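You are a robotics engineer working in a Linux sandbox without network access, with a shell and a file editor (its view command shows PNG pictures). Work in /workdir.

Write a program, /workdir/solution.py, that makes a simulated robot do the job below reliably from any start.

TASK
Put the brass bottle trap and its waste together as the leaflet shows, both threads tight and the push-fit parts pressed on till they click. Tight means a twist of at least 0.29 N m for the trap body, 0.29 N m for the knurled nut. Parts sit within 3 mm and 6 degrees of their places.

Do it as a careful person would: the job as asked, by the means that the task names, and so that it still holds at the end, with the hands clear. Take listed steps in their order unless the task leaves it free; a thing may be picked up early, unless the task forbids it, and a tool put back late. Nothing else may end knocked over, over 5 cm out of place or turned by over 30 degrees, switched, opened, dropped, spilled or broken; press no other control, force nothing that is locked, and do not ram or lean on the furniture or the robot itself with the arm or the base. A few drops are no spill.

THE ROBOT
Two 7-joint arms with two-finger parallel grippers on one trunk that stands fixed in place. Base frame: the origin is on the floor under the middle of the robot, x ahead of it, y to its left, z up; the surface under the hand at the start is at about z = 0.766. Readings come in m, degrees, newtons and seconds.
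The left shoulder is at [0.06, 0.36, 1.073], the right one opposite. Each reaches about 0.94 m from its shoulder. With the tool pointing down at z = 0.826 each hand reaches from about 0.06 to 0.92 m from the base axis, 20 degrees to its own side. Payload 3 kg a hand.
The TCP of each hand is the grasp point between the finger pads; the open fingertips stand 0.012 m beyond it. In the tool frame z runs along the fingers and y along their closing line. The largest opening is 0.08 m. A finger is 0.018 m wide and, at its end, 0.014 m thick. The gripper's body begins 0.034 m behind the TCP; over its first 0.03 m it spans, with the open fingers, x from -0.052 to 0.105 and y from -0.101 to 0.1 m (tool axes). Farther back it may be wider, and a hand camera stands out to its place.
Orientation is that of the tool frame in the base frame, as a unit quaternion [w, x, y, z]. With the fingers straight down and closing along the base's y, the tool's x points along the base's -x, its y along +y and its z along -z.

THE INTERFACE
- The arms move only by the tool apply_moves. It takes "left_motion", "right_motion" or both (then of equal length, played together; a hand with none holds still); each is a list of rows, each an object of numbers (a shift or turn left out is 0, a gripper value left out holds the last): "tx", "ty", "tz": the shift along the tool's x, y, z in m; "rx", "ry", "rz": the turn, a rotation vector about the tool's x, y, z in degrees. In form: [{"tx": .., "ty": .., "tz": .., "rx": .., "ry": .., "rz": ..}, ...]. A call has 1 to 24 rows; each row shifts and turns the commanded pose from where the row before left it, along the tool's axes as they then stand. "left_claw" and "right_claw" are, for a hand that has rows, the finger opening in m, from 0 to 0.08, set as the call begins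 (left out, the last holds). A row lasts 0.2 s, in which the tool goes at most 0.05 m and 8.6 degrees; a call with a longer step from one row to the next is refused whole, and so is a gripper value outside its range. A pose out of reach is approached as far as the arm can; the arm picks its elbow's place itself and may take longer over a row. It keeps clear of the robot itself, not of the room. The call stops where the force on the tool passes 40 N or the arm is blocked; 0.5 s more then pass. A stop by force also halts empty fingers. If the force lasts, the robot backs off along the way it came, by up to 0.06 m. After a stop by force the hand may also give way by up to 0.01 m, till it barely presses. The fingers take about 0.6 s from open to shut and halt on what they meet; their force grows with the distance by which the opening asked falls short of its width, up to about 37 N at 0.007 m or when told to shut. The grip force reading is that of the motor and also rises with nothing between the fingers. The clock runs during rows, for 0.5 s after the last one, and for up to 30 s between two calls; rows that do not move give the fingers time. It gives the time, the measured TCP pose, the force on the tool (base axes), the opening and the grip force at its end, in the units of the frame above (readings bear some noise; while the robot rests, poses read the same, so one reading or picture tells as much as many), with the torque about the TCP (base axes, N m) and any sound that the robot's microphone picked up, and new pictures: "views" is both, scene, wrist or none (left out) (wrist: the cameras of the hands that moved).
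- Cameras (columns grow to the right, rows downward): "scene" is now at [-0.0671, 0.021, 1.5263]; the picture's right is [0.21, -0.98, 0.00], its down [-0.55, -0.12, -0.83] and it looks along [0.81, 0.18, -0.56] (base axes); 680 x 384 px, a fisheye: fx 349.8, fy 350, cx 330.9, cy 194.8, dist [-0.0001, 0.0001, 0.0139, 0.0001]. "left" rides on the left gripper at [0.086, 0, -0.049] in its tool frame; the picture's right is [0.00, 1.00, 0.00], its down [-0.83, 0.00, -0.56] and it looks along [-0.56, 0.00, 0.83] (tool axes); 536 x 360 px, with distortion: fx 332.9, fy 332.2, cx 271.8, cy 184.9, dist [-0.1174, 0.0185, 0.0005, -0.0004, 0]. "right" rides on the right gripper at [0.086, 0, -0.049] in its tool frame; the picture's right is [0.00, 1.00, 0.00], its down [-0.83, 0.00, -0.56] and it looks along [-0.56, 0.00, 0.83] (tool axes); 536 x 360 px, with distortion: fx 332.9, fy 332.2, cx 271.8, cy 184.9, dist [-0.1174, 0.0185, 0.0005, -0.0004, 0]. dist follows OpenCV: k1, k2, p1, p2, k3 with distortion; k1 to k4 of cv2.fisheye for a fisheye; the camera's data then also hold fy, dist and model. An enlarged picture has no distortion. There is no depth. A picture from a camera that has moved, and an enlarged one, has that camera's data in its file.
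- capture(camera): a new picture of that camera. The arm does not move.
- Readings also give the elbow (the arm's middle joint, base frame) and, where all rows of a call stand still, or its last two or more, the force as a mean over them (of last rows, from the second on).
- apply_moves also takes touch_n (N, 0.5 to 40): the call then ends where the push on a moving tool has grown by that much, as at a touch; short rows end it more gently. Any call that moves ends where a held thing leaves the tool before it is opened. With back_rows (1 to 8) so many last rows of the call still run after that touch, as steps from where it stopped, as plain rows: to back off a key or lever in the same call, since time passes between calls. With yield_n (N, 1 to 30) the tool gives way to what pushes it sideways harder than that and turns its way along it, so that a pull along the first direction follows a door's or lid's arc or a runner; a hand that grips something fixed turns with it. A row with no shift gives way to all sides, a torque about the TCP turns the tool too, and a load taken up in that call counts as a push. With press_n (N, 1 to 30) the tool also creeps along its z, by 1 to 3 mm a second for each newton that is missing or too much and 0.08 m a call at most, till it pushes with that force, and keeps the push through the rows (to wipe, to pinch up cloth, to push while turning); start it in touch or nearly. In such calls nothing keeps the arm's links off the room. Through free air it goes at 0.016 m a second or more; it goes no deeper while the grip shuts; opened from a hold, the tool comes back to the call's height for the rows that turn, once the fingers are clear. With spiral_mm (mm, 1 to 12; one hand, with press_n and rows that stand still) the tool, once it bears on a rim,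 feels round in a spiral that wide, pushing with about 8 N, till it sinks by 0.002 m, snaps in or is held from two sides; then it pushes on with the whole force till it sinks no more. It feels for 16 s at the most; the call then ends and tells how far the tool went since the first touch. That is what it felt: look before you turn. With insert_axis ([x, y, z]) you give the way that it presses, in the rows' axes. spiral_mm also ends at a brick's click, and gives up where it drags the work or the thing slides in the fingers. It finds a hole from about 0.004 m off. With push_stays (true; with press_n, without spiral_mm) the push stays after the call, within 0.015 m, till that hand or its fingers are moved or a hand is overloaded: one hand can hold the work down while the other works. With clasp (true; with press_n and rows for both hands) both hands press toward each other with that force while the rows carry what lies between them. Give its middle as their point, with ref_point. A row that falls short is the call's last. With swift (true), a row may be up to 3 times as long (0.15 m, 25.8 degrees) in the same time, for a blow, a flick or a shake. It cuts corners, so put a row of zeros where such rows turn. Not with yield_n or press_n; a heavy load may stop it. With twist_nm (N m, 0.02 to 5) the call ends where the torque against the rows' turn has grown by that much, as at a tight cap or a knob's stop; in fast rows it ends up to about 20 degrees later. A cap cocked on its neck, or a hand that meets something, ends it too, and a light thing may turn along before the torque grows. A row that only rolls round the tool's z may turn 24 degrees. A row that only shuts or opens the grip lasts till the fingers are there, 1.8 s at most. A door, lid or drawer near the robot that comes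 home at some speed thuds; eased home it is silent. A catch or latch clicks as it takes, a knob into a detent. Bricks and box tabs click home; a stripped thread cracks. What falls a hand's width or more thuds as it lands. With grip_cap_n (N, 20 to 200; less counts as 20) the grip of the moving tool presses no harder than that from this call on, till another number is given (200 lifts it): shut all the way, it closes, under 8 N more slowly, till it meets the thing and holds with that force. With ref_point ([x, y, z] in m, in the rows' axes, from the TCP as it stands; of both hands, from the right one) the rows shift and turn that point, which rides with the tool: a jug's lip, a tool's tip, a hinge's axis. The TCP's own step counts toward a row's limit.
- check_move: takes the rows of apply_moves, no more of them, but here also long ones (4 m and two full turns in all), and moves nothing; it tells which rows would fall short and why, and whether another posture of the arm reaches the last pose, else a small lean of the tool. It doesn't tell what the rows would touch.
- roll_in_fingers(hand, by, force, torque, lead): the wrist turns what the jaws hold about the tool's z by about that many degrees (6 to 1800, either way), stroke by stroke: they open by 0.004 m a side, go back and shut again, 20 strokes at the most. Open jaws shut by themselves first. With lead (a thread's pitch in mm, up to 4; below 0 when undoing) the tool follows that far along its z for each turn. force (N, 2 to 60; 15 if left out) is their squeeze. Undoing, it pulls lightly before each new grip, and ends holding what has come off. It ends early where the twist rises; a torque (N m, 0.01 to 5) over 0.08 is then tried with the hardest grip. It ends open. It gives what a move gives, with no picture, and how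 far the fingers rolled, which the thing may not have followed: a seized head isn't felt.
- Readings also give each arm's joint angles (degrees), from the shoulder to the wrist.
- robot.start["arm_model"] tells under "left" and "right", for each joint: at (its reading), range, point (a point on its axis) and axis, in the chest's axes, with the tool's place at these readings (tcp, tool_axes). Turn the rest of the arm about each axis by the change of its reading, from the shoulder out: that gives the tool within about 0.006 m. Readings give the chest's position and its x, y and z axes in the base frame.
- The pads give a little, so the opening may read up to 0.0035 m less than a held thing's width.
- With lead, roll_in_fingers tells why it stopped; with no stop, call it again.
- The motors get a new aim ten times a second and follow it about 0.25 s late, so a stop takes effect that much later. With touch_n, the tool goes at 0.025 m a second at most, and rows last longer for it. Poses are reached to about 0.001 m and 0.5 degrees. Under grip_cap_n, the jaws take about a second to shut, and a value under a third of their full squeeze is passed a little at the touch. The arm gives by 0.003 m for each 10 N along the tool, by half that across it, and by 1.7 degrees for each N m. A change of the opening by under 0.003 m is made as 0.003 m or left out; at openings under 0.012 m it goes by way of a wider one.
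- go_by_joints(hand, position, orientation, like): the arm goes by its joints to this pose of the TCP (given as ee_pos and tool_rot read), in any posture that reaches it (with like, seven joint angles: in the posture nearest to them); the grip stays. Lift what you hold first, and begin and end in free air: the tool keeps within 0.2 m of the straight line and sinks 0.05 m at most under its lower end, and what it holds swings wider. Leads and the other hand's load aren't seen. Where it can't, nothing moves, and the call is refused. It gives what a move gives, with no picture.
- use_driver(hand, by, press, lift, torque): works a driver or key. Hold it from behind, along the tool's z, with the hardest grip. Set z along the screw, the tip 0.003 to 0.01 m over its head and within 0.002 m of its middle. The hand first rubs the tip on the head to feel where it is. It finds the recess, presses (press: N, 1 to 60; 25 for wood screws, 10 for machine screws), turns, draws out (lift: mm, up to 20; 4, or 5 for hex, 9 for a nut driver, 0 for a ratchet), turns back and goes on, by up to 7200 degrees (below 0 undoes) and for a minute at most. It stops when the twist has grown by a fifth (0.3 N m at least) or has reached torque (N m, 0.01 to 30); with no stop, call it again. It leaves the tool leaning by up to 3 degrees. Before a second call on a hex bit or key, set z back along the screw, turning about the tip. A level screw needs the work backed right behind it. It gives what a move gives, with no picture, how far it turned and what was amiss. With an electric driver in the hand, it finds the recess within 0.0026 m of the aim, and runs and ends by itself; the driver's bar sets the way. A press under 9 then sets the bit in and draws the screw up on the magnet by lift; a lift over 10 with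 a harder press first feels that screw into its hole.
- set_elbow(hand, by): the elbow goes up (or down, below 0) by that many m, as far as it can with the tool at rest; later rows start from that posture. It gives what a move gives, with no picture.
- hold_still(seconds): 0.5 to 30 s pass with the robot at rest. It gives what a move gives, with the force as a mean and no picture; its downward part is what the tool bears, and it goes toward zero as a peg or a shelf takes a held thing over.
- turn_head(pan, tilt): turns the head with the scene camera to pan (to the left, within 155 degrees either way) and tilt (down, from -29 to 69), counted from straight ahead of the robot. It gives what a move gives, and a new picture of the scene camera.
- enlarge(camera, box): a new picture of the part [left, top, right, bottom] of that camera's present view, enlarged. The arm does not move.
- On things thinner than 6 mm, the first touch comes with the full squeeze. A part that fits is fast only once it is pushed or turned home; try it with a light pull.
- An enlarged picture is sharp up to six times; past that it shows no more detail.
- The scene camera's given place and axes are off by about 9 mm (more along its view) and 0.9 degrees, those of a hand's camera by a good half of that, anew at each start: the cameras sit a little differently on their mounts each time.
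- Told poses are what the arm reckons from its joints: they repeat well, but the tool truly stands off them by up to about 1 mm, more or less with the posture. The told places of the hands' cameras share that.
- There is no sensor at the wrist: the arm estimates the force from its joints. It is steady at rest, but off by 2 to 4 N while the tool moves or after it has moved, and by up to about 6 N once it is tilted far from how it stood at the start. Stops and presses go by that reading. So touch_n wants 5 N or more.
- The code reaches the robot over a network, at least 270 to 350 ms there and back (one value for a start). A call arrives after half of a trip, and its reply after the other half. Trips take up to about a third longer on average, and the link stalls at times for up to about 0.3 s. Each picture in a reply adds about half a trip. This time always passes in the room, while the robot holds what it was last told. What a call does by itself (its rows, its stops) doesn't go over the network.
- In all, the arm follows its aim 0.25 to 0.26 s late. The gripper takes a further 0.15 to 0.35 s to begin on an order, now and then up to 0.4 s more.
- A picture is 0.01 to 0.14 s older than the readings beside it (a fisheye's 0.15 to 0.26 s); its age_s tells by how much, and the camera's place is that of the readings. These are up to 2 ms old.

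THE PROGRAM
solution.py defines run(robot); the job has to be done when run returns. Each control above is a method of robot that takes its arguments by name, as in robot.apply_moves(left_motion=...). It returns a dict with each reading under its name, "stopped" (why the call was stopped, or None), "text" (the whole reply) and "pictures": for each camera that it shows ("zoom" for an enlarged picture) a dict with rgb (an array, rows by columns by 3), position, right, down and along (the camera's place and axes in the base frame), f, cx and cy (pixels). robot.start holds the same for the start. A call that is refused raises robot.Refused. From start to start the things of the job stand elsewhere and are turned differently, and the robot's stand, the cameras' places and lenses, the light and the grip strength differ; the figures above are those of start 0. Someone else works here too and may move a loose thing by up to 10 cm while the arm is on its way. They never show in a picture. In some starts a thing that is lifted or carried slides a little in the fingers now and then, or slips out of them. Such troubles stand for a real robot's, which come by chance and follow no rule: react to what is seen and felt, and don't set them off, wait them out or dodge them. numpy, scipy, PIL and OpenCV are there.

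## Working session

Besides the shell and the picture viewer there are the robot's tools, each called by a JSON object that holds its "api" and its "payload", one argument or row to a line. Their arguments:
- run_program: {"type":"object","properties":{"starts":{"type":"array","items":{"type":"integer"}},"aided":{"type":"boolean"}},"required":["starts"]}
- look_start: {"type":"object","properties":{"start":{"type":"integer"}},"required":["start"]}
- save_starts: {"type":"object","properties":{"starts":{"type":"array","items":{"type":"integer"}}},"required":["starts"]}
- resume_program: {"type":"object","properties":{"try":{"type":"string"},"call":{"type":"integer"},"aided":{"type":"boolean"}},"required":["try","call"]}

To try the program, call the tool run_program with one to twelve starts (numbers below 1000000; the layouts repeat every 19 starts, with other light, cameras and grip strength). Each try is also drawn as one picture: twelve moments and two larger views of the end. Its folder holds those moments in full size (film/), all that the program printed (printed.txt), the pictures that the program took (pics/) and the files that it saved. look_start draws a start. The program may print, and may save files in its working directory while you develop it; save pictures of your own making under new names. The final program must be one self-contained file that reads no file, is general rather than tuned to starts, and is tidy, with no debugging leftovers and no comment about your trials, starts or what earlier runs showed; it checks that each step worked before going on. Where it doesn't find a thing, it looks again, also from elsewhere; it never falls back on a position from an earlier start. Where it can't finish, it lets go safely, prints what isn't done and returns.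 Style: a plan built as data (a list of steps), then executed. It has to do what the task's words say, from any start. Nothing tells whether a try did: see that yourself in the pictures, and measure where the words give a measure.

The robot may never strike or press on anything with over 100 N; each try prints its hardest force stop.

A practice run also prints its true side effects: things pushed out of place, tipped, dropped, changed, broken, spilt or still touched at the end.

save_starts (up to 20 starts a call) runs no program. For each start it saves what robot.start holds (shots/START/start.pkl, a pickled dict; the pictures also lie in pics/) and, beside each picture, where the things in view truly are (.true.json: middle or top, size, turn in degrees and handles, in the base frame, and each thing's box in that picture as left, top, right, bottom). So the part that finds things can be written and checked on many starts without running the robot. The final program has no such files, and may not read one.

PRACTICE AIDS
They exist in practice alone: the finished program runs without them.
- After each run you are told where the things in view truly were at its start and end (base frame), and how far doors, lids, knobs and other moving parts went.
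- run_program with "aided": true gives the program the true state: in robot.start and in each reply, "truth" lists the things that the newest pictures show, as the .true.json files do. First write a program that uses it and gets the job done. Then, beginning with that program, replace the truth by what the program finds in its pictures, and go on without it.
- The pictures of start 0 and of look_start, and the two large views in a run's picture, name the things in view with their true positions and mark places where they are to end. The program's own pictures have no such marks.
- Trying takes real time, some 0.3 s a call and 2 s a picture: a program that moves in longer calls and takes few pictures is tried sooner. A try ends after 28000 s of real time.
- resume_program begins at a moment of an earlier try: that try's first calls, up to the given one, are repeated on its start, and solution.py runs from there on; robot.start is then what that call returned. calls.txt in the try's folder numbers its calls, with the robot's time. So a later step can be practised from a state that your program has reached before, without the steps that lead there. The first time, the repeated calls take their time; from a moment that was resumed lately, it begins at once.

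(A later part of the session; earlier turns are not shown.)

```bash
cd /workdir; cat src/c_vision.py
```

```text
# ---------------------------------------------------------------- seeing

BINS = 12
# A colour is a range of blue over red (1 for grey) and a range of brightness (1 for the median).
COLOURS = {"brass": ((0, 0.5), (0, 9)), "blue": ((1.5, 99), (0, 9)),
           "white": ((0.8, 1.25), (1.1, 9)), "dark": ((0.7, 1.5), (0, 0.7))}


class View:
    """An enlarged picture, with the pose of its camera and that camera's blue over red for grey."""

    def __init__(self, picture, correction, grey):
        self.rgb = picture["rgb"]
        self.grey = grey
        self.told = camera_pose(picture)
        self.camera = self.told @ correction
        self.f = picture["f"]
        self.centre = np.array([picture["cx"], picture["cy"]])
        self.size = np.array(self.rgb.shape[1::-1])
        self.maps = {}

    @property
    def eye(self):
        return self.camera[:3, 3]

    def project(self, points):
        local = apply(inverse(self.camera), points)
        return self.centre + self.f * local[..., :2] / np.maximum(local[..., 2:], MM)

    def shows(self, points):
        pixels = self.project(points)
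        return ((pixels > 2) & (pixels < self.size - 3)).all(axis=-1)

    def coloured(self, colour):
        """The mask of the pixels of a colour."""
        image = cv2.GaussianBlur(self.rgb.astype(np.float32) + 3, (0, 0), 1)
        tint, light = image[..., 2] / image[..., 0] / self.grey, image[..., 0] / np.median(image[..., 0])
        (cold, warm), (dim, bright) = COLOURS[colour]
        return ((tint > cold) & (tint < warm) & (light > dim) & (light < bright)).astype(np.uint8)

    def share(self, mask, points):
        """The share of the points (along the last axis but one) that fall on the mask."""
        pixels = np.clip(np.round(self.project(points)), 0, self.size - 1).astype(int)
        return (mask[pixels[..., 1], pixels[..., 0]] * self.shows(points)).mean(axis=-1)

    def blank(self, mask, solids):
        """Clear the mask where the solids stand."""
        for shape, pose in solids:
            pixels = self.project(apply(pose, shape.skin(shape.reach / 8)))
            cv2.fillConvexPoly(mask, cv2.convexHull(np.clip(pixels, -2e4, 2e4).astype(np.int32)), 0)

    def edge_maps(self, blur):
        """For each edge direction, how clearly each pixel shows such an edge; stacked."""
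        if blur not in self.maps:
            image = cv2.GaussianBlur(np.log(self.rgb.astype(np.float32) + 25), (0, 0), blur)
            gx, gy = cv2.Sobel(image, -1, 1, 0) / 8, cv2.Sobel(image, -1, 0, 1) / 8
            xx, xy, yy = (gx * gx).sum(2), (gx * gy).sum(2), (gy * gy).sum(2)
            energy = xx + yy + 1e-9
            weight = np.sqrt(energy) / (np.sqrt(energy) + 0.024 / blur ** 0.8)
            angles = np.arange(BINS) * np.pi / BINS
            self.maps[blur] = np.vstack([
                weight * cv2.pow((c * c * xx + 2 * c * s * xy + s * s * yy) / energy, 6)
                for c, s in np.c_[np.cos(angles), np.sin(angles)].astype(np.float32)])
        return self.maps[blur]

    def agreement(self, pixels, normals, blur):
        """How well each of several outlines (rows of pixels) lies on edges, from 0 to 1."""
        layer = np.round(np.arctan2(normals[:, 1], normals[:, 0]) * BINS / np.pi) % BINS
        height = len(self.rgb)
        rows = np.clip(pixels[..., 1], 0, height - 1) + (layer * height).astype(np.float32)
        return np.concatenate([
            cv2.remap(self.edge_maps(blur), np.ascontiguousarray(pixels[i:i + 30000, :, 0]),
                      rows[i:i + 30000], cv2.INTER_LINEAR).mean(axis=1)
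            for i in range(0, len(rows), 30000)])


def camera_pose(picture):
    pose = shift(picture["position"])
    axes = np.array([picture["right"], picture["down"], picture["along"]]).T
    pose[:3, :3] = Rotation.from_matrix(axes).as_matrix()
    return pose


def unhidden(view, points, solids):
    """Which of the points none of the solids hides from the camera."""
    seen = np.ones(len(points), bool)
    for shape, pose in solids:
        local = apply(inverse(pose), points[seen]).astype(np.float32)
        ways = unit(apply(inverse(pose), view.eye) - local).astype(np.float32)
        nearest = ((shape.centre - local) * ways).sum(axis=1)
        first = np.maximum(nearest - shape.reach, 0.5 * MM)[:, None]
        steps = (first + np.arange(0, 2 * shape.reach, 0.6 * MM)).astype(np.float32)
        seen[seen] = ~shape.holds(local[:, None] + steps[..., None] * ways[:, None]).any(axis=1)
    return seen


def outline(view, part, pose, blockers, gap):
    """The part's visible edge points, about gap pixels apart, and their normals in the picture."""
    step = gap * np.linalg.norm(part.middle(pose) - view.eye) / view.f
    points, tangents = [], []
    for shape, place in part.solids(pose):
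        local, ways = shape.edges(apply(inverse(place), view.eye), step)
        points.append(apply(place, local))
        tangents.append(ways @ place[:3, :3].T)
    points, tangents = np.vstack(points), np.vstack(tangents)
    seen = view.shows(points)
    seen[seen] = unhidden(view, points[seen], part.solids(pose) + list(blockers))
    points, tangents = points[seen], tangents[seen]
    ways = view.project(points + 1e-4 * tangents) - view.project(points)
    return points, unit(ways[:, ::-1] * [-1, 1] + 1e-9)


def slide(way, span):
    """A freedom of a fit: a shift along a direction, by up to span either way."""
    return np.r_[way, 0, 0, 0], span


def swing(axis, span, lever=np.zeros(3)):
    """A freedom of a fit: a turn about an axis, from which a lever leads to the part's middle."""
    return np.r_[np.cross(np.radians(axis), lever), axis], span


def level(span):
    return [slide(X, span), slide(Y, span)]


def leaning(span):
    return [swing(X, span), swing(Y, span)]


def search(view, part, pose, freedoms, blur, blockers=(), rounds=0):
    """The best pose on a grid over the freedoms, then refined in so many rounds; with its score."""
    points, normals = outline(view, part, pose, blockers, 3 + 1.5 * blur)
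    if len(points) < 25:
        return 0.0, pose
    twists = np.array([twist for twist, _ in freedoms])
    middle = part.middle(pose)
    speeds = twists[:, None, :3] + np.cross(np.radians(twists[:, None, 3:]), points - middle)
    pixels = view.project(points)
    slopes = (view.project(points + 1e-5 * speeds) - pixels) / 1e-5
    steps = 0.9 * blur / np.sqrt(((slopes * normals).sum(axis=2) ** 2).mean(axis=1) + 1e-6)
    counts = [int(span / step + 0.5) for (_, span), step in zip(freedoms, steps)]
    grid = np.stack(np.meshgrid(*[np.arange(-n, n + 1) for n in counts]), -1).reshape(-1, len(counts))
    around = np.array(list(itertools.product((0, -1, 1), repeat=len(counts))))
    limits = np.array([span for _, span in freedoms]) + 2 * steps
    flat = slopes.reshape(len(counts), -1).astype(np.float32)
    best = np.zeros(len(counts))
    for _ in range(rounds + 1):
        trials = np.clip(best + grid * steps, -limits, limits)
        moved = (trials.astype(np.float32) @ flat).reshape(len(trials), -1, 2) + pixels.astype(np.float32)
        scores = view.agreement(moved, normals, blur) - 0.015 * ((trials / limits) ** 2).sum(axis=1)
        if not grid[scores.argmax()].any() or grid is not around:
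            steps = steps / 2
        best, grid = trials[scores.argmax()], around
    twist = best @ twists
    return float(scores.max()), shift(twist[:3]) @ turn(twist[3:], middle) @ pose


def scale_of(view, part, point):
    """Half the size of the part at a point, in pixels."""
    return view.f * part.shape.reach / np.linalg.norm(point - view.eye)


def blurs_for(view, part, point):
    scale = scale_of(view, part, point)
    return (4, 2) if scale > 80 else (2,) if scale > 40 else (1.2,)


def fit(view, part, pose, freedoms, blockers=()):
    """Fit the part's outline to the picture, from coarse to fine. Gives the score and the pose."""
    for blur in blurs_for(view, part, part.middle(pose)):
        _, pose = search(view, part, pose, freedoms, blur, blockers, rounds=6)
        freedoms = [(twist, span / 6) for twist, span in freedoms]
    return search(view, part, pose, freedoms, 1.2, blockers, rounds=10)


def better(likely, possible):
    """Of two fits the likely one, unless the other is clearly better."""
    return possible if possible[0] > likely[0] + 0.06 else likely


def evidence(view, part, score, pose, blockers=()):
    """How much speaks for a fit: one that accounts for more edges counts for more."""
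    return (score - 0.25) * len(outline(view, part, pose, blockers, 6)[0])


def scan(view, part, spots, mask):
    """Fits of the part, upright or at rest on its side, at those spots where the mask suits it."""
    gaps = cv2.distanceTransform(1 - mask, cv2.DIST_L2, 3)
    middles = spots + Z * part.shape.height / 3
    spots = spots[view.share(gaps < scale_of(view, part, spots.mean(axis=0)), middles[:, None]) > 0]
    if not len(spots):
        return []
    rough, skin = [], np.vstack([apply(pose, shape.skin(part.shape.reach / 6))
                                 for shape, pose in part.solids(np.eye(4)) if shape is not STAND])
    for lean in (0, *part.rests):
        for heading in range(0, 360, 20) if lean or part.extras else [0]:
            rest = part.resting(lean, heading)
            sample = shift(spots.mean(axis=0)) @ rest
            seen = apply(rest, skin[unhidden(view, apply(sample, skin), part.solids(sample))])
            fills = view.share(gaps < 1.5, spots[:, None] + seen[::len(seen) // 30 + 1])
            for i in peaks(spots, fills):
                blur = blurs_for(view, part, spots[i])[0]
                score, pose = search(view, part, shift(spots[i]) @ rest, level(0.008), blur)
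                rough.append((evidence(view, part, score * fills[i], pose), fills[i], pose))
    hits = []
    for _, fill, pose in sorted(rough, key=lambda hit: -hit[0]):
        if len(hits) < 8 and not any(agree(part, pose, other, 0.02, 35) for _, other in hits):
            score, pose = fit(view, part, pose, lying_freely(part, pose, 0.004))
            hits.append((score * fill ** 0.5, pose))
    return sorted(hits, key=lambda hit: -evidence(view, part, *hit))


def agree(part, one, other, distance, angle=11):
    """Whether two poses of a part are alike."""
    ways = (0, 2) if part.extras else (2,)
    return (np.linalg.norm(part.middle(one) - part.middle(other)) < distance
            and all(one[:3, way] @ other[:3, way] > np.cos(np.radians(angle)) for way in ways))


def lying_freely(part, pose, span):
    """The freedoms of a part that rests on a level surface."""
    return level(span) + ([swing(Z, 12)] if lean_of(pose) > 10 or part.extras else [])


def peaks(spots, fills):
    """The indices of the best filled spots, well apart from each other."""
    fills = fills.copy()
    while fills.max() > 0.6:
        best = fills.argmax()
        fills[np.linalg.norm(spots - spots[best], axis=1) < 0.03] = 0
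        yield best


def calibrate(sightings, guess):
    """A camera's error on its mount and the place of a point, from sightings of that point.

    A sighting is the told pose of the camera and where the point was seen in its frame.
    """
    def correction(unknowns):
        return shift(unknowns[:3] * MM) @ turn(unknowns[3:6])

    def misses(unknowns):
        point = guess + unknowns[6:] * MM
        rows = [unknowns[:3] / 30, unknowns[3:6] / 3]
        for told, seen in sightings:
            miss = (apply(inverse(told @ correction(unknowns)), point) - seen) / MM
            rows.append(miss - 0.7 * unit(seen) * (miss @ unit(seen)))
        return np.concatenate(rows)

    result = least_squares(misses, np.zeros(9))
    return correction(result.x), guess + result.x[6:] * MM, abs(result.fun[6:]).max() * MM
```

```bash
cd /workdir; cat src/d_room.py src/e_hand.py
```

```text
# ---------------------------------------------------------------- the room and the arms

COUNTER_HEIGHT = 0.766
# In the kit's frame: the origin is on the board under the bottle, x points at the leaflet.
COUNTER = Block((-355, 350), (-385, 900), (-800, -9))
BOARD = Block((-100, 210), (-370, 210), (-9, 0))
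LEAFLET = Block((0, 100), (-370, 50), (0, 320)), shift(X * 0.0945) @ turn(Y * 21.3)
KEEP_OUT = [
    Block((-90, 350), (228, 900), (-9, 38)),       # small toiletries beside the board
    Block((-150, 350), (295, 900), (-9, 60)),
    Block((100, 350), (300, 900), (-9, 275)),      # tall bottles
    Block((210, 350), (205, 900), (-9, 140)),      # measuring jug
    Block((232, 350), (-385, 900), (-9, 140)),     # glasses behind the board
    Block((190, 350), (-24, 900), (535, 1500)),    # wall cupboard
    Block((350, 900), (-900, 900), (-800, 1500)),  # walls
    Block((-900, 900), (-900, -685), (-800, 1500))]
TRUNK = Block((-300, 110), (-170, 170), (0, 1650))

# In the tool's frame.
FINGERTIP = 0.012
HAND_BODY = np.vstack([block.skin(0.013) for block in (
    Block((-22, 22), (-102, 102), (-50, -34)), Block((-32, 32), (-102, 102), (-105, -50)),
    Block((-52, -32), (-18, 18), (-100, -48)), Block((66, 106), (-20, 20), (-69, -30)))])


def fingers(opening):
    """The two fingers at an opening, as solids in the tool's frame."""
    return [(block, turn(Z * side) @ shift(Y * opening / 2)) for side in (0, 180) for block in (
        Block((-9, 9), (0, 15.5), (3, 12)), Block((-9, 9), (0, 20), (-8, 3)),
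        Block((-10.5, 10.5), (0, 27), (-34, -8)))]


def hand_balls(opening, load=None):
    """The hand and what it holds, as points in the tool's frame with a margin for each."""
    groups = [(HAND_BODY, 4 * MM)]
    groups += [(apply(pose, block.skin(0.01)), MM / 2) for block, pose in fingers(opening)]
    if load:
        groups += [(apply(pose, shape.skin(0.012)), 2 * MM) for shape, pose in load[0].solids(load[1])]
    return (np.vstack([points for points, _ in groups]),
            np.concatenate([np.full(len(points), margin) for points, margin in groups]))


class Room:
    """Where the kit and its parts are, and what the arms have to keep clear of."""

    def __init__(self, kit):
        self.kit = kit
        self.loose = {}
        self.fitted = {BOTTLE: np.eye(4)}

    def pose_of(self, part):
        return self.kit @ self.fitted[part] if part in self.fitted else self.loose[part]

    def on_axis(self, height, heading=0.0):
        """The pose of an upright part on the trap's axis, with its foot at a height in mm."""
        return self.kit @ shift(Z * height * MM) @ turn(Z * heading)

    def height_of(self, pose):
        return (pose[2, 3] - self.kit[2, 3]) / MM

    def heading_of(self, pose):
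        return heading_of(self.kit[:3, :3].T @ pose[:3, 0])

    def stack(self, but=None):
        return [solid for part in self.fitted if part is not but
                for solid in part.solids(self.pose_of(part))]

    def ground(self, points):
        """The points on the stand, the board or the counter that lie under these points."""
        local = apply(inverse(self.kit), points)
        local[..., 2] = COUNTER.high[2]
        for block in (BOARD, STAND):
            over = ((local > block.low) & (local < block.high))[..., :2].all(axis=-1)
            local[..., 2] = np.where(over, block.high[2], local[..., 2])
        return apply(self.kit, local)

    def spots(self):
        """A grid of the places where a loose part can be."""
        local = np.mgrid[-0.34:0.22:0.004, -0.38:0.33:0.004, 0:1].reshape(3, -1).T
        block, pose = LEAFLET
        return self.ground(apply(self.kit, local[block.distance(apply(inverse(pose), local)) > 0.008]))

    def solids(self, snug):
        """All solids, each with whether the hand may come close to it."""
        yield from ((block, self.kit, True) for block in (COUNTER, BOARD))
        yield from ((block, self.kit, False) for block in KEEP_OUT)
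        yield LEAFLET[0], self.kit @ LEAFLET[1], False
        yield TRUNK, np.eye(4), False
        for part in (*self.fitted, *self.loose):
            yield from ((*solid, part in snug) for solid in part.solids(self.pose_of(part)))

    def clearance(self, points, margins, snug=()):
        """The least free gap round each set of balls; close work counts only where it touches."""
        least = np.full(points.shape[:-2], 0.1)
        centres = points.mean(axis=-2)
        reach = (np.linalg.norm(points - centres[..., None, :], axis=-1) + margins).max(axis=-1)
        for shape, pose, close in self.solids(snug):
            near = shape.distance(apply(inverse(pose), centres)) < reach + 0.05
            gaps = (shape.distance(apply(inverse(pose), points[near])) - margins).min(axis=-1)
            least[near] = np.minimum(least[near], np.where(close & (gaps >= 0), 0.1, gaps))
        return least

    def hand_clearance(self, poses, balls, snug=()):
        points = balls[0] @ np.swapaxes(poses[..., :3, :3], -1, -2) + poses[..., None, :3, 3]
        return self.clearance(points, balls[1], snug)

    def gaps(self, arm, postures, balls):
        """The least free gap round an arm and its hand in each posture."""
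        tools = arm.forward(postures.reshape(-1, 7))[0].reshape(*postures.shape[:-1], 4, 4)
        return np.minimum(self.hand_clearance(tools, balls), self.clearance(arm.balls(postures), arm.RADII))


class Arm:
    """The kinematics of one arm, for many postures (rows of joint angles) at once."""

    RADII = np.array([75, 75, 75, 70, 60, 50, 70, 65, 65, 65, 58]) * MM
    EASY = np.array([15, 10, 0, 105, 0, 65, -20])

    def __init__(self, model, chest):
        self.zero = np.array(model["at"])
        self.low, self.high = np.array(model["range"]).T
        self.points = apply(chest, np.array(model["point"]))
        self.axes = unit(np.array(model["axis"])) @ chest[:3, :3].T
        self.tool = shift(model["tcp"])
        self.tool[:3, :3] = Rotation.from_matrix(np.array(model["tool_axes"]).T).as_matrix()
        self.tool = chest @ self.tool
        spread = np.array([60, 45, 75, 45, 120, 55, 130]) * np.random.default_rng(0).uniform(-1, 1, (24, 7))
        spread[:3, :6], spread[:3, 6] = 0, (-110, 0, 80)
        self.seeds = self.EASY + spread

    def forward(self, joints):
        """The tool's pose, and a point on and the direction of each joint's axis."""
        turned, moved = np.eye(3) * np.ones((len(joints), 1, 1)), np.zeros((len(joints), 3))
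        points, axes = [], []
        for point, axis, angle in zip(self.points, self.axes, (joints - self.zero).T):
            points.append(turned @ point + moved)
            axes.append(turned @ axis)
            turned = turned @ Rotation.from_rotvec(angle[:, None] * axis, degrees=True).as_matrix()
            moved = points[-1] - turned @ point
        chain = np.eye(4) * np.ones((len(joints), 1, 1))
        chain[:, :3, :3], chain[:, :3, 3] = turned, moved
        return chain @ self.tool, np.stack(points, axis=1), np.stack(axes, axis=1)

    def solve(self, goals, joints, rounds):
        """The postures nearest to the given ones that reach the goals, and whether they do."""
        for _ in range(rounds):
            tools, points, axes = self.forward(joints)
            turns = Rotation.from_matrix(goals[:, :3, :3] @ np.swapaxes(tools[:, :3, :3], 1, 2))
            misses = np.c_[goals[:, :3, 3] - tools[:, :3, 3], turns.as_rotvec() / 4]
            slopes = np.concatenate([np.cross(axes, tools[:, None, :3, 3] - points), axes / 4], axis=2)
            weights = np.linalg.solve(np.swapaxes(slopes, 1, 2) @ slopes + 3e-4 * np.eye(6), misses[..., None])
            steps = np.degrees(slopes @ weights)[..., 0]
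            steps /= np.maximum(1, abs(steps).max(axis=1, keepdims=True) / 17)
            joints = np.clip(joints + steps, self.low, self.high)
        return joints, np.linalg.norm(misses, axis=1) < MM

    def follow(self, paths, joints, rounds=14):
        """The postures along each path of poses, and whether the whole path is reached."""
        postures, reached = [], True
        for goals in np.swapaxes(paths, 0, 1):
            joints, there = self.solve(goals, joints, 14 if postures else rounds)
            postures.append(joints)
            reached = reached & there
        return np.stack(postures, axis=1), reached

    def play(self, postures):
        """How far the joints stay from their stops."""
        return np.minimum(postures - self.low, self.high - postures).min(axis=-1)

    def balls(self, postures):
        """The middles of the balls of RADII that cover the links from the elbow on."""
        tools, points, axes = self.forward(postures.reshape(-1, 7))
        elbow, wrist, side, back = points[:, 3], points[:, 4], axes[:, 5], -tools[:, :3, 2]
        up = axes[:, 4] * np.sign(((elbow - wrist) * axes[:, 4]).sum(axis=1, keepdims=True))
        balls = [points[:, 2], elbow + 0.04 * axes[:, 3], elbow - 0.04 * axes[:, 3], wrist + 0.25 * up,
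                 wrist + 0.17 * up + 0.05 * side, wrist + 0.09 * up + 0.08 * side, wrist + 0.075 * side,
                 wrist - 0.01 * side, *(tools[:, :3, 3] + back * way for way in (0.232, 0.167, 0.125))]
        return np.stack(balls, axis=1).reshape(*postures.shape[:-1], -1, 3)


@dataclass
class Option:
    """A way of doing something: the tool's poses, its cost and, once solved, the first posture."""
    cost: float
    path: list
    joints: np.ndarray = None


def best_option(room, arm, options, balls, snug=(), limit=np.inf):
    """The cheapest option under the limit that the arm can follow with room to spare, or None."""
    options = [option for option in options if option.cost < limit]
    if not options:
        return None
    paths = np.array([option.path for option in options])
    gaps = room.hand_clearance(paths, balls, snug).min(axis=1)
    costs = np.array([option.cost for option in options]) + 2.5 * np.clip(1 - gaps / 0.02, 0, 1) ** 2
    order = [i for i in np.argsort(costs) if gaps[i] >= 0]
    best = None
    while order and costs[order[0]] < limit:
        batch, order = np.repeat(order[:8], len(arm.seeds)), order[8:]
        seeds = np.resize(arm.seeds, (len(batch), 7))
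        postures, reached = arm.follow(paths[batch], seeds, rounds=35)
        play = arm.play(postures).min(axis=1)
        gap = room.clearance(arm.balls(postures), arm.RADII).min(axis=1)
        totals = (costs[batch] + 3 * np.clip(1 - play / 30, 0, 1) + 1.5 * np.clip(1 - gap / 0.04, 0, 1)
                  + (((postures - arm.EASY) / (arm.high - arm.low)) ** 2).sum(axis=2).mean(axis=1))
        smooth = abs(np.diff(postures[..., :6], axis=1)).max(axis=(1, 2), initial=0) < 50
        totals[~(reached & smooth & (play > 8) & (gap > 0))] = np.inf
        i = totals.argmin()
        if totals[i] < limit:
            limit = totals[i]
            best = Option(limit, options[batch[i]].path, postures[i, 0])
    return best


def clear_routes(room, arm, joints, start, goal, goal_joints, balls):
    """Routes between two poses, the lowest first: straight up, across by joints, straight down.

    A route is given as the two ends of its crossing and the posture at the second one.
    """
    low = min(start[2, 3], goal[2, 3])
    lifts = np.array([[-back * room.kit[:3, 0] + Z * max(0, low + rise - end[2, 3]) for end in (start, goal)]
                      for back in (0, 0.08) for rise in (0, 0.03, 0.06, 0.1, 0.15, 0.2, 0.26, 0.32)])
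    legs, usable = [], True
    for end, posture, ways in ((start, joints, lifts[:, 0]), (goal, goal_joints, lifts[:, 1])):
        paths = np.array([[shift(way * share) @ end for share in np.linspace(0, 1, 5)] for way in ways])
        postures, reached = arm.follow(paths, np.tile(posture, (len(ways), 1)))
        usable = usable & reached & (arm.play(postures[:, -1]) > min(8, arm.play(posture) - 1))
        legs.append(postures)
    crossing = np.linspace(legs[0][:, -1], legs[1][:, -1], 22, axis=1)
    postures = np.concatenate([legs[0], crossing, legs[1][:, ::-1]], axis=1)
    gaps = room.gaps(arm, postures, balls)
    wanted = np.minimum(0.015, np.linspace(gaps[:, 0], gaps[:, -1], gaps.shape[1], axis=1) - 2 * MM)
    wanted[:, :5], wanted[:, -5:] = np.minimum(0.002, gaps[:, :1] - MM), np.minimum(0.002, gaps[:, -1:] - MM)
    usable = usable & (gaps > np.minimum(wanted, 0.004)).all(axis=1)
    order = np.argsort(np.maximum(wanted - gaps, 0).max(axis=1), kind="stable")
    return [(shift(lifts[i, 0]) @ start, shift(lifts[i, 1]) @ goal, legs[1][i, -1]) for i in order if usable[i]]


# ---------------------------------------------------------------- cameras and hands

ROW = "tx", "ty", "tz", "rx", "ry", "rz"


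class Camera:
    def __init__(self, robot, name):
        self.robot, self.name = robot, name
        self.lens = robot.start["pictures"][name]
        image = self.lens["rgb"] + 3.0
        self.grey = np.percentile(image[..., 2] / image[..., 0], 70)
        self.correction = np.eye(4)

    def look(self, pose, points):
        """An enlarged picture of the points, from the camera at a pose."""
        local = apply(inverse(pose), points)
        across = np.hypot(local[:, :1], local[:, 1:2]) + 1e-9
        reach = np.minimum(np.arctan2(across, local[:, 2:]), 1.2)
        if self.lens["model"] != "fisheye":
            reach = reach + reach ** 3 / 4
        pixels = [self.lens["cx"], self.lens["cy"]] + self.lens["f"] * reach * local[:, :2] / across
        size = np.array(self.lens["rgb"].shape[1::-1])
        low = np.clip(pixels.min(axis=0), 0, size - 60)
        high = np.clip(pixels.max(axis=0), low + 60, size)
        reply = self.robot.enlarge(camera=self.name, box=[int(edge) for edge in (*low, *high)])
        return View(reply["pictures"]["zoom"], self.correction, self.grey)


class Hand:
    """One arm with its gripper and camera. It keeps track of the pose last asked of it."""

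    def __init__(self, robot, side, sounds):
        self.robot, self.side, self.sounds, self.reply = robot, side, sounds, robot.start
        chest = shift(robot.start["chest position"])
        chest[:3, :3] = np.array(robot.start["chest axes"]).T
        self.arm = Arm(robot.start["arm_model"][side], chest)
        self.camera = Camera(robot, side)
        self.mount = inverse(self.measured) @ camera_pose(self.camera.lens)
        self.rest = tool_pose([0.33, 0.43 if side == "left" else -0.43, 1.08])
        self.pose = self.measured
        self.opening = self.reading("gripper_width")
        self.load = None

    def reading(self, name):
        return np.array(self.reply[f"{self.side}_{name}"], float)

    @property
    def measured(self):
        pose = shift(self.reading("ee_pos"))
        pose[:3, :3] = Rotation.from_quat(np.roll(self.reading("tool_rot"), -1)).as_matrix()
        return pose

    @property
    def joints(self):
        return self.reading("joint angles")

    def solids(self):
        """The fingers, and the part between them, as things that hide others."""
        held = self.load[0].solids(self.load[1]) if self.load else []
        return [(shape, self.measured @ pose) for shape, pose in fingers(self.reading("gripper_width")) + held]

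    def balls(self):
        return hand_balls(self.reading("gripper_width"), self.load)

    def look(self, centres, radius):
        """An enlarged picture of one or more points and what lies within a radius of them."""
        camera = self.measured @ self.mount
        around = radius * circle(1, 0.3) @ camera[:3, :3].T
        return self.camera.look(camera, np.vstack([centre + around for centre in np.atleast_2d(centres)]))

    def note(self, reply, goal):
        """Take in the reply to a move. Tells whether a guard ended it; other stops are trouble."""
        self.reply, stop = reply, reply["stopped"] or ""
        self.sounds += [line for line in reply["text"].splitlines() if line.startswith("heard")]
        way, measured = goal[:3, 3] - self.pose[:3, 3], self.measured
        if "row's line" in stop and way.any():
            goal = shift(unit(way) * (unit(way) @ (measured - goal)[:3, 3])) @ goal
        elif stop or np.linalg.norm((measured - goal)[:3, 3]) > 0.015:
            goal = measured
        self.pose = goal
        if self.load and ("left the tool" in stop or self.reading("gripper_width") < self.load[0].width * MM / 3):
            self.load = None
            raise Trouble("it slipped out of the fingers")
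        if stop and "asked" not in stop:
            raise Trouble(f"the {self.side} hand was stopped: {stop}")
        return bool(stop)

    def play(self, poses, **options):
        """Go through the poses, one row each. Tells whether a guard ended the move."""
        for first in range(0, len(poses), 24):
            batch = poses[first:first + 24]
            steps = [inverse(one) @ other for one, other in zip([self.pose, *batch], batch)]
            rows = [dict(zip(ROW, np.r_[step[:3, 3], rotation_of(step)].round(7).tolist())) for step in steps]
            reply = self.robot.apply_moves(**{f"{self.side}_motion": rows}, **options)
            if self.note(reply, batch[-1]):
                return True
        return False

    def glide(self, goal, step=0.04, **options):
        """Go straight to a pose, in rows of at most a step."""
        way, rotation = (goal - self.pose)[:3, 3], rotation_of(goal @ inverse(self.pose))
        count = int(max(np.linalg.norm(way) / step, np.linalg.norm(rotation) / 8)) + 1
        return self.play([shift(way * share) @ turn(rotation * share, self.pose[:3, 3]) @ self.pose
                          for share in np.arange(1, count + 1) / count], **options)

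    def feel(self, goal, force, step=0.002):
        """Go toward a pose till something resists with a force. Tells whether something did."""
        before = None
        while self.glide(goal, step, touch_n=force):
            if before is not None and np.linalg.norm(self.measured[:3, 3] - before) < MM:
                return True
            before = self.measured[:3, 3]
        return False

    def swing_to(self, goal, joints):
        """Go to a pose by the joints."""
        rotation = np.roll(Rotation.from_matrix(goal[:3, :3]).as_quat(), 1)
        self.note(self.robot.go_by_joints(hand=self.side, position=goal[:3, 3].tolist(),
                                          orientation=rotation.tolist(), like=joints.tolist()), goal)

    def open(self, width):
        self.load = None
        if abs(width - self.opening) > MM:
            self.opening = width
            self.play([self.pose], **{f"{self.side}_claw": float(width)})

    def shut(self, force=200):
        """Shut the fingers, and give the width of what they hold."""
        self.opening = 0.0
        self.play([self.pose], grip_cap_n=force, **{f"{self.side}_claw": 0.0})
        return float(self.reading("gripper_width"))
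```

```bash
cd /workdir; cat src/f_job.py
```

```text
# ---------------------------------------------------------------- the work

GOOD_FIT = 0.48
HEAD_POSES = (0, 48), (25, 45), (-25, 45), (0, 32), (0, 62)
# Views of the bottle that tell a hand camera's error: yaw, shift toward the robot, height.
CALIBRATION_VIEWS = (0, 0.05, 0.215), (-60, 0, 0.165), (60, 0, 0.165), (0, 0, 0.12)
YAWS = range(-180, 180, 10)
HOVER = 35  # mm over the trap at which a held part is measured
TILTS = 0, 15, -15, 30, -30, 45, -45, 60, -60, 68, -68, 78, -78, 90, -90


class Bench:
    """Getting about and finding things."""

    def __init__(self, robot):
        self.robot = robot
        self.sounds = []
        self.hands = [Hand(robot, side, self.sounds) for side in ("left", "right")]
        self.hand = self.hands[0]
        self.head = Camera(robot, "scene")
        self.head_pose = None
        self.room = None
        self.misses = []

    def choose(self, options, opening, snug=(), hands=None):
        """Make the hand that is best for one of the options the working one; give that option."""
        best = None
        for hand in hands or sorted(self.hands, key=lambda hand: hand is not self.hand):
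            limit = best.cost - 0.4 if best else np.inf
            option = best_option(self.room, hand.arm, options, hand_balls(opening), snug, limit)
            if option:
                best, chosen = option, hand
        if best is None:
            raise Trouble("neither hand can get there")
        self.hand = chosen
        return best

    def cross(self, hand, goal, joints):
        """Take a hand to a pose by a clear route, if there is one."""
        routes = clear_routes(self.room, hand.arm, hand.joints, hand.pose, goal, joints, hand.balls())
        for up, over, posture in routes[:4]:
            if not np.allclose(up, hand.pose):
                hand.glide(up)
            try:
                hand.swing_to(over, posture)
            except self.robot.Refused:
                continue
            if not np.allclose(over, goal):
                hand.glide(goal)
            return True
        return False

    def park(self, hand):
        if np.linalg.norm((hand.pose - hand.rest)[:3, 3]) < 0.01:
            return
        if self.room is None:
            hand.glide(hand.rest)
            return
        joints = hand.arm.solve(hand.rest[None], hand.arm.seeds[1:2], 40)[0][0]
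        for _ in range(4):
            if self.cross(hand, hand.rest, joints):
                return
            self.edge_away(hand)
        raise Trouble(f"the {hand.side} hand finds no way back")

    def edge_away(self, hand):
        """Move a hand a little, whichever way gives it the most room."""
        paths = np.array([[shift(way * length) @ hand.pose for length in (0.02, 0.04)]
                          for way in (-hand.pose[:3, 2], Z, X, -X, Y, -Y)])
        postures, reached = hand.arm.follow(paths, np.tile(hand.joints, (len(paths), 1)))
        gaps = self.room.gaps(hand.arm, postures, hand.balls()).min(axis=1)
        hand.glide(paths[np.where(reached, gaps, -1).argmax(), -1], touch_n=12)

    def park_both(self):
        for hand in self.hands:
            self.park(hand)

    def travel(self, option):
        """Take the working hand to the beginning of an option, with the other one out of the way."""
        self.park(self.hands[self.hand is self.hands[0]])
        if not self.cross(self.hand, option.path[0], option.joints):
            self.park(self.hand)
            if not self.cross(self.hand, option.path[0], option.joints):
                raise Trouble("there is no clear way")

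    def look_down_on(self, point, radius, height=0.08, yaw=0):
        """A picture of a point from a hand that goes over it."""
        options = [Option(abs(wrapped(turned - yaw)) / 90 + abs(tilt) / 30,
                          [tool_pose(point, turned, tilt) @ shift(-Z * height)])
                   for turned in YAWS for tilt in (0, 20, -20)]
        self.travel(self.choose(options, 0.08))
        return self.hand.look(point, radius)

    def find_kit(self):
        """Find the bottle in its stand with the head camera."""
        self.park_both()
        spots = np.mgrid[0.25:1.0:0.006, -0.7:0.7:0.006, 0:1].reshape(3, -1).T
        spots[:, 2] = COUNTER_HEIGHT - COUNTER.high[2]
        for pan, tilt in HEAD_POSES:
            self.turn_head(pan, tilt)
            view = self.head.look(self.head_pose, apply(self.head_pose, circle(1, 0.3) * 0.48 + Z))
            for score, pose in scan(view, BOTTLE, spots, view.coloured("brass"))[:1]:
                if score > 0.4:
                    self.room = Room(shift(pose[:3, 3]) @ turn(Z * ((heading_of(pose[:3, 0]) + 45) % 90 - 45)))
                    return
        raise Trouble("the bottle is nowhere to be seen")

    def turn_head(self, pan, tilt):
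        reply = self.robot.turn_head(pan=float(pan), tilt=float(tilt))
        self.head_pose = camera_pose(reply["pictures"]["scene"])

    def measure_kit(self):
        """Measure the bottle's place and each hand camera's error; the height comes from a touch."""
        for hand in self.hands[::-1]:
            views = [self.view_bottle(hand, *where) for where in CALIBRATION_VIEWS]
            for span in (0.02, 0.004):
                self.calibrate_from(hand, views, span)
        lift = self.touch_bottle()
        self.room.kit = shift(Z * lift) @ self.room.kit
        for hand in self.hands:
            hand.camera.correction = shift(hand.mount[:3, :3].T @ Z * -lift) @ hand.camera.correction

    def view_bottle(self, hand, yaw, back, height):
        room = self.room
        inward = unit(apply(inverse(room.kit), hand.arm.points[0]) * [1, 1, 0])
        options = [Option(abs(turned) / 60 + pull / 0.04,
                          [room.kit @ tool_pose(Z * height - X * back + inward * pull, yaw + turned)])
                   for turned in (0, 20, -20) for pull in (0, 0.02, 0.04, 0.06)]
        self.travel(self.choose(options, 0.08, hands=[hand]))
        view = hand.look(BOTTLE.middle(room.kit), 0.065 + back)
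        if back:
            score, room.kit = fit(view, BOTTLE, room.kit, level(back))
            if score < 0.3:
                raise Trouble("the hand camera does not see the bottle")
        return view

    def calibrate_from(self, hand, views, span):
        room, sightings, headings = self.room, [], []
        middle = BOTTLE.middle(room.kit)
        for view in views:
            view.camera = view.told @ hand.camera.correction
            freedoms = level(span) + [slide(unit(middle - view.eye), 0.7 * span), swing(Z, 2)]
            _, pose = fit(view, BOTTLE, room.kit, freedoms)
            sightings.append((view.told, apply(inverse(view.camera), BOTTLE.middle(pose))))
            headings.append(heading_of(pose[:3, 0]))
        correction, point, miss = calibrate(sightings, middle)
        if miss > span:
            raise Trouble("the views of the bottle disagree")
        hand.camera.correction = shift(hand.mount[:3, :3].T @ Z * (point - middle)[2]) @ correction
        room.kit = shift([*point[:2], room.kit[2, 3]]) @ turn(Z * np.median(headings))

    def touch_bottle(self):
        """Feel the bottle's rim with the fingertips; tell how much higher it is than thought."""
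        rim = BOTTLE.shape.height + FINGERTIP
        options = [Option(abs(yaw) / 90, [self.room.kit @ tool_pose(Z * (rim + 0.02), yaw)]) for yaw in YAWS]
        self.travel(self.choose(options, 0.03))
        self.hand.open(0.03)
        above = self.hand.pose
        touched = self.hand.feel(shift(-Z * 0.045) @ above, 6)
        height = self.hand.measured[2, 3] - 0.4 * MM
        self.hand.glide(above)
        if not touched:
            raise Trouble("the bottle's rim was not felt")
        return height - rim - self.room.kit[2, 3]

    def find_parts(self):
        self.survey(self.overview(), LOOSE_PARTS)

    def overview(self):
        """The head camera's pictures of the four quarters of the work place, set right by the bottle."""
        self.park_both()
        spots = self.room.spots()[::7]
        way = spots.mean(axis=0) - self.head_pose[:3, 3]
        self.turn_head(heading_of(way), 90 - np.degrees(np.arccos(-unit(way)[2])))
        offsets = (spots - self.room.kit[:3, 3] + [0.06, 0.025, 0])[:, :2]
        quarters = [spots[(offsets * side > -0.06).all(axis=1)] for side in itertools.product((1, -1), repeat=2)]
        views = [self.head.look(self.head_pose, np.vstack([quarter, quarter + Z * 0.1])) for quarter in quarters]
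        score, pose = fit(views[0], BOTTLE, self.room.kit, level(0.05), self.room.stack(but=BOTTLE))
        for view in views if score > 0.35 else ():
            view.camera = shift((self.room.kit - pose)[:3, 3]) @ view.camera
        return views

    def survey(self, views, parts):
        """Note where the parts are: the best fits go first, and no two share a place in a picture."""
        room, hits, spots = self.room, [], self.room.spots()
        free = {view: np.ones(view.rgb.shape[:2], np.uint8) for view in views}
        for view in views:
            view.blank(free[view], [(part.shape, room.pose_of(part)) for part in room.fitted])
            for part in parts:
                room.loose.pop(part, None)
                mask = view.coloured(part.colour) * free[view]
                for score, pose in scan(view, part, spots + Z * part.pedestal * MM, mask):
                    score -= 0.15 * sum(other is part and agree(part, pose, missed, 0.02, 35)
                                        for other, missed in self.misses)
                    hits.append((view, part, score, pose))
        for view, part, score, pose in sorted(hits, key=lambda hit: -evidence(*hit)):
            skin = apply(pose, part.shape.skin(0.005))
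            if score > 0.33 and part not in room.loose and view.share(free[view], skin) > 0.5:
                room.loose[part] = pose
                for other in views:
                    other.blank(free[other], part.solids(pose))

    def find(self, part):
        """Look for a part with the head camera and, failing that, with the hands all round."""
        alike = [other for other in LOOSE_PARTS if other.colour == part.colour and other not in self.room.fitted]
        self.survey(self.overview(), alike)
        for x, y, yaw in (0.05, -0.08, 70), (0.05, 0.1, -70), (0, -0.26, 0), (-0.2, -0.2, 0), (-0.2, 0.15, 0):
            if part in self.room.loose:
                return
            known = dict(self.room.loose)
            view = self.look_down_on(apply(self.room.kit, np.array([x, y, 0])), 0.3, 0.28, yaw)
            self.survey([view], [part])
            self.room.loose.update(known)
        if part not in self.room.loose:
            raise Trouble("it is nowhere to be seen")

    def examine(self, part):
        """Fit a loose part anew in a close picture; forget its place if it is not there."""
        room, hand = self.room, self.hand
        guess = room.loose.pop(part)
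        view = hand.look(part.middle(guess), part.shape.reach + 0.025 + 0.02 * bool(part.extras))
        blockers = hand.solids() + room.stack()
        hits = [fit(view, part, guess, lying_freely(part, guess, 0.02), blockers)]
        if hits[0][0] < GOOD_FIT + 0.07 or part.extras:
            spots = room.spots() + Z * part.pedestal * MM
            spots = spots[np.linalg.norm((spots - part.middle(guess))[:, :2], axis=1) < 0.04]
            hits += [fit(view, part, pose, lying_freely(part, pose, 0.004), blockers)
                     for _, pose in scan(view, part, spots, view.coloured(part.colour))[:3]]
        hit = max(hits, key=lambda hit: evidence(view, part, *hit, blockers))
        depth = slide(unit(part.middle(hit[1]) - view.eye), 0.014)
        score, pose = better(hit, fit(view, part, hit[1], level(0.003) + [depth] + leaning(8), blockers))
        if score < GOOD_FIT or any(np.linalg.norm(other.middle(place) - part.middle(pose)) < 0.02
                                   for other, place in room.loose.items()):
            self.misses.append((part, guess))
            return None
        room.loose[part] = pose
        return pose

    def locate_trap(self, view, part):
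        """Set the trap's axis by a close picture: first by all of the trap, then by one of its parts."""
        room, pose = self.room, self.room.pose_of(part)
        others, hand = room.stack(but=part), self.hand.solids()
        trap = replace(part, extras=[(shape, inverse(pose) @ place) for shape, place in room.stack()])
        score, seen = fit(view, trap, pose, level(0.004), hand)
        if score > 0.35:
            score, closer = search(view, part, seen, level(0.0006), 1.2, hand + others, rounds=8)
            room.kit = shift(((closer if score > 0.4 else seen) - pose)[:3, 3]) @ room.kit
```

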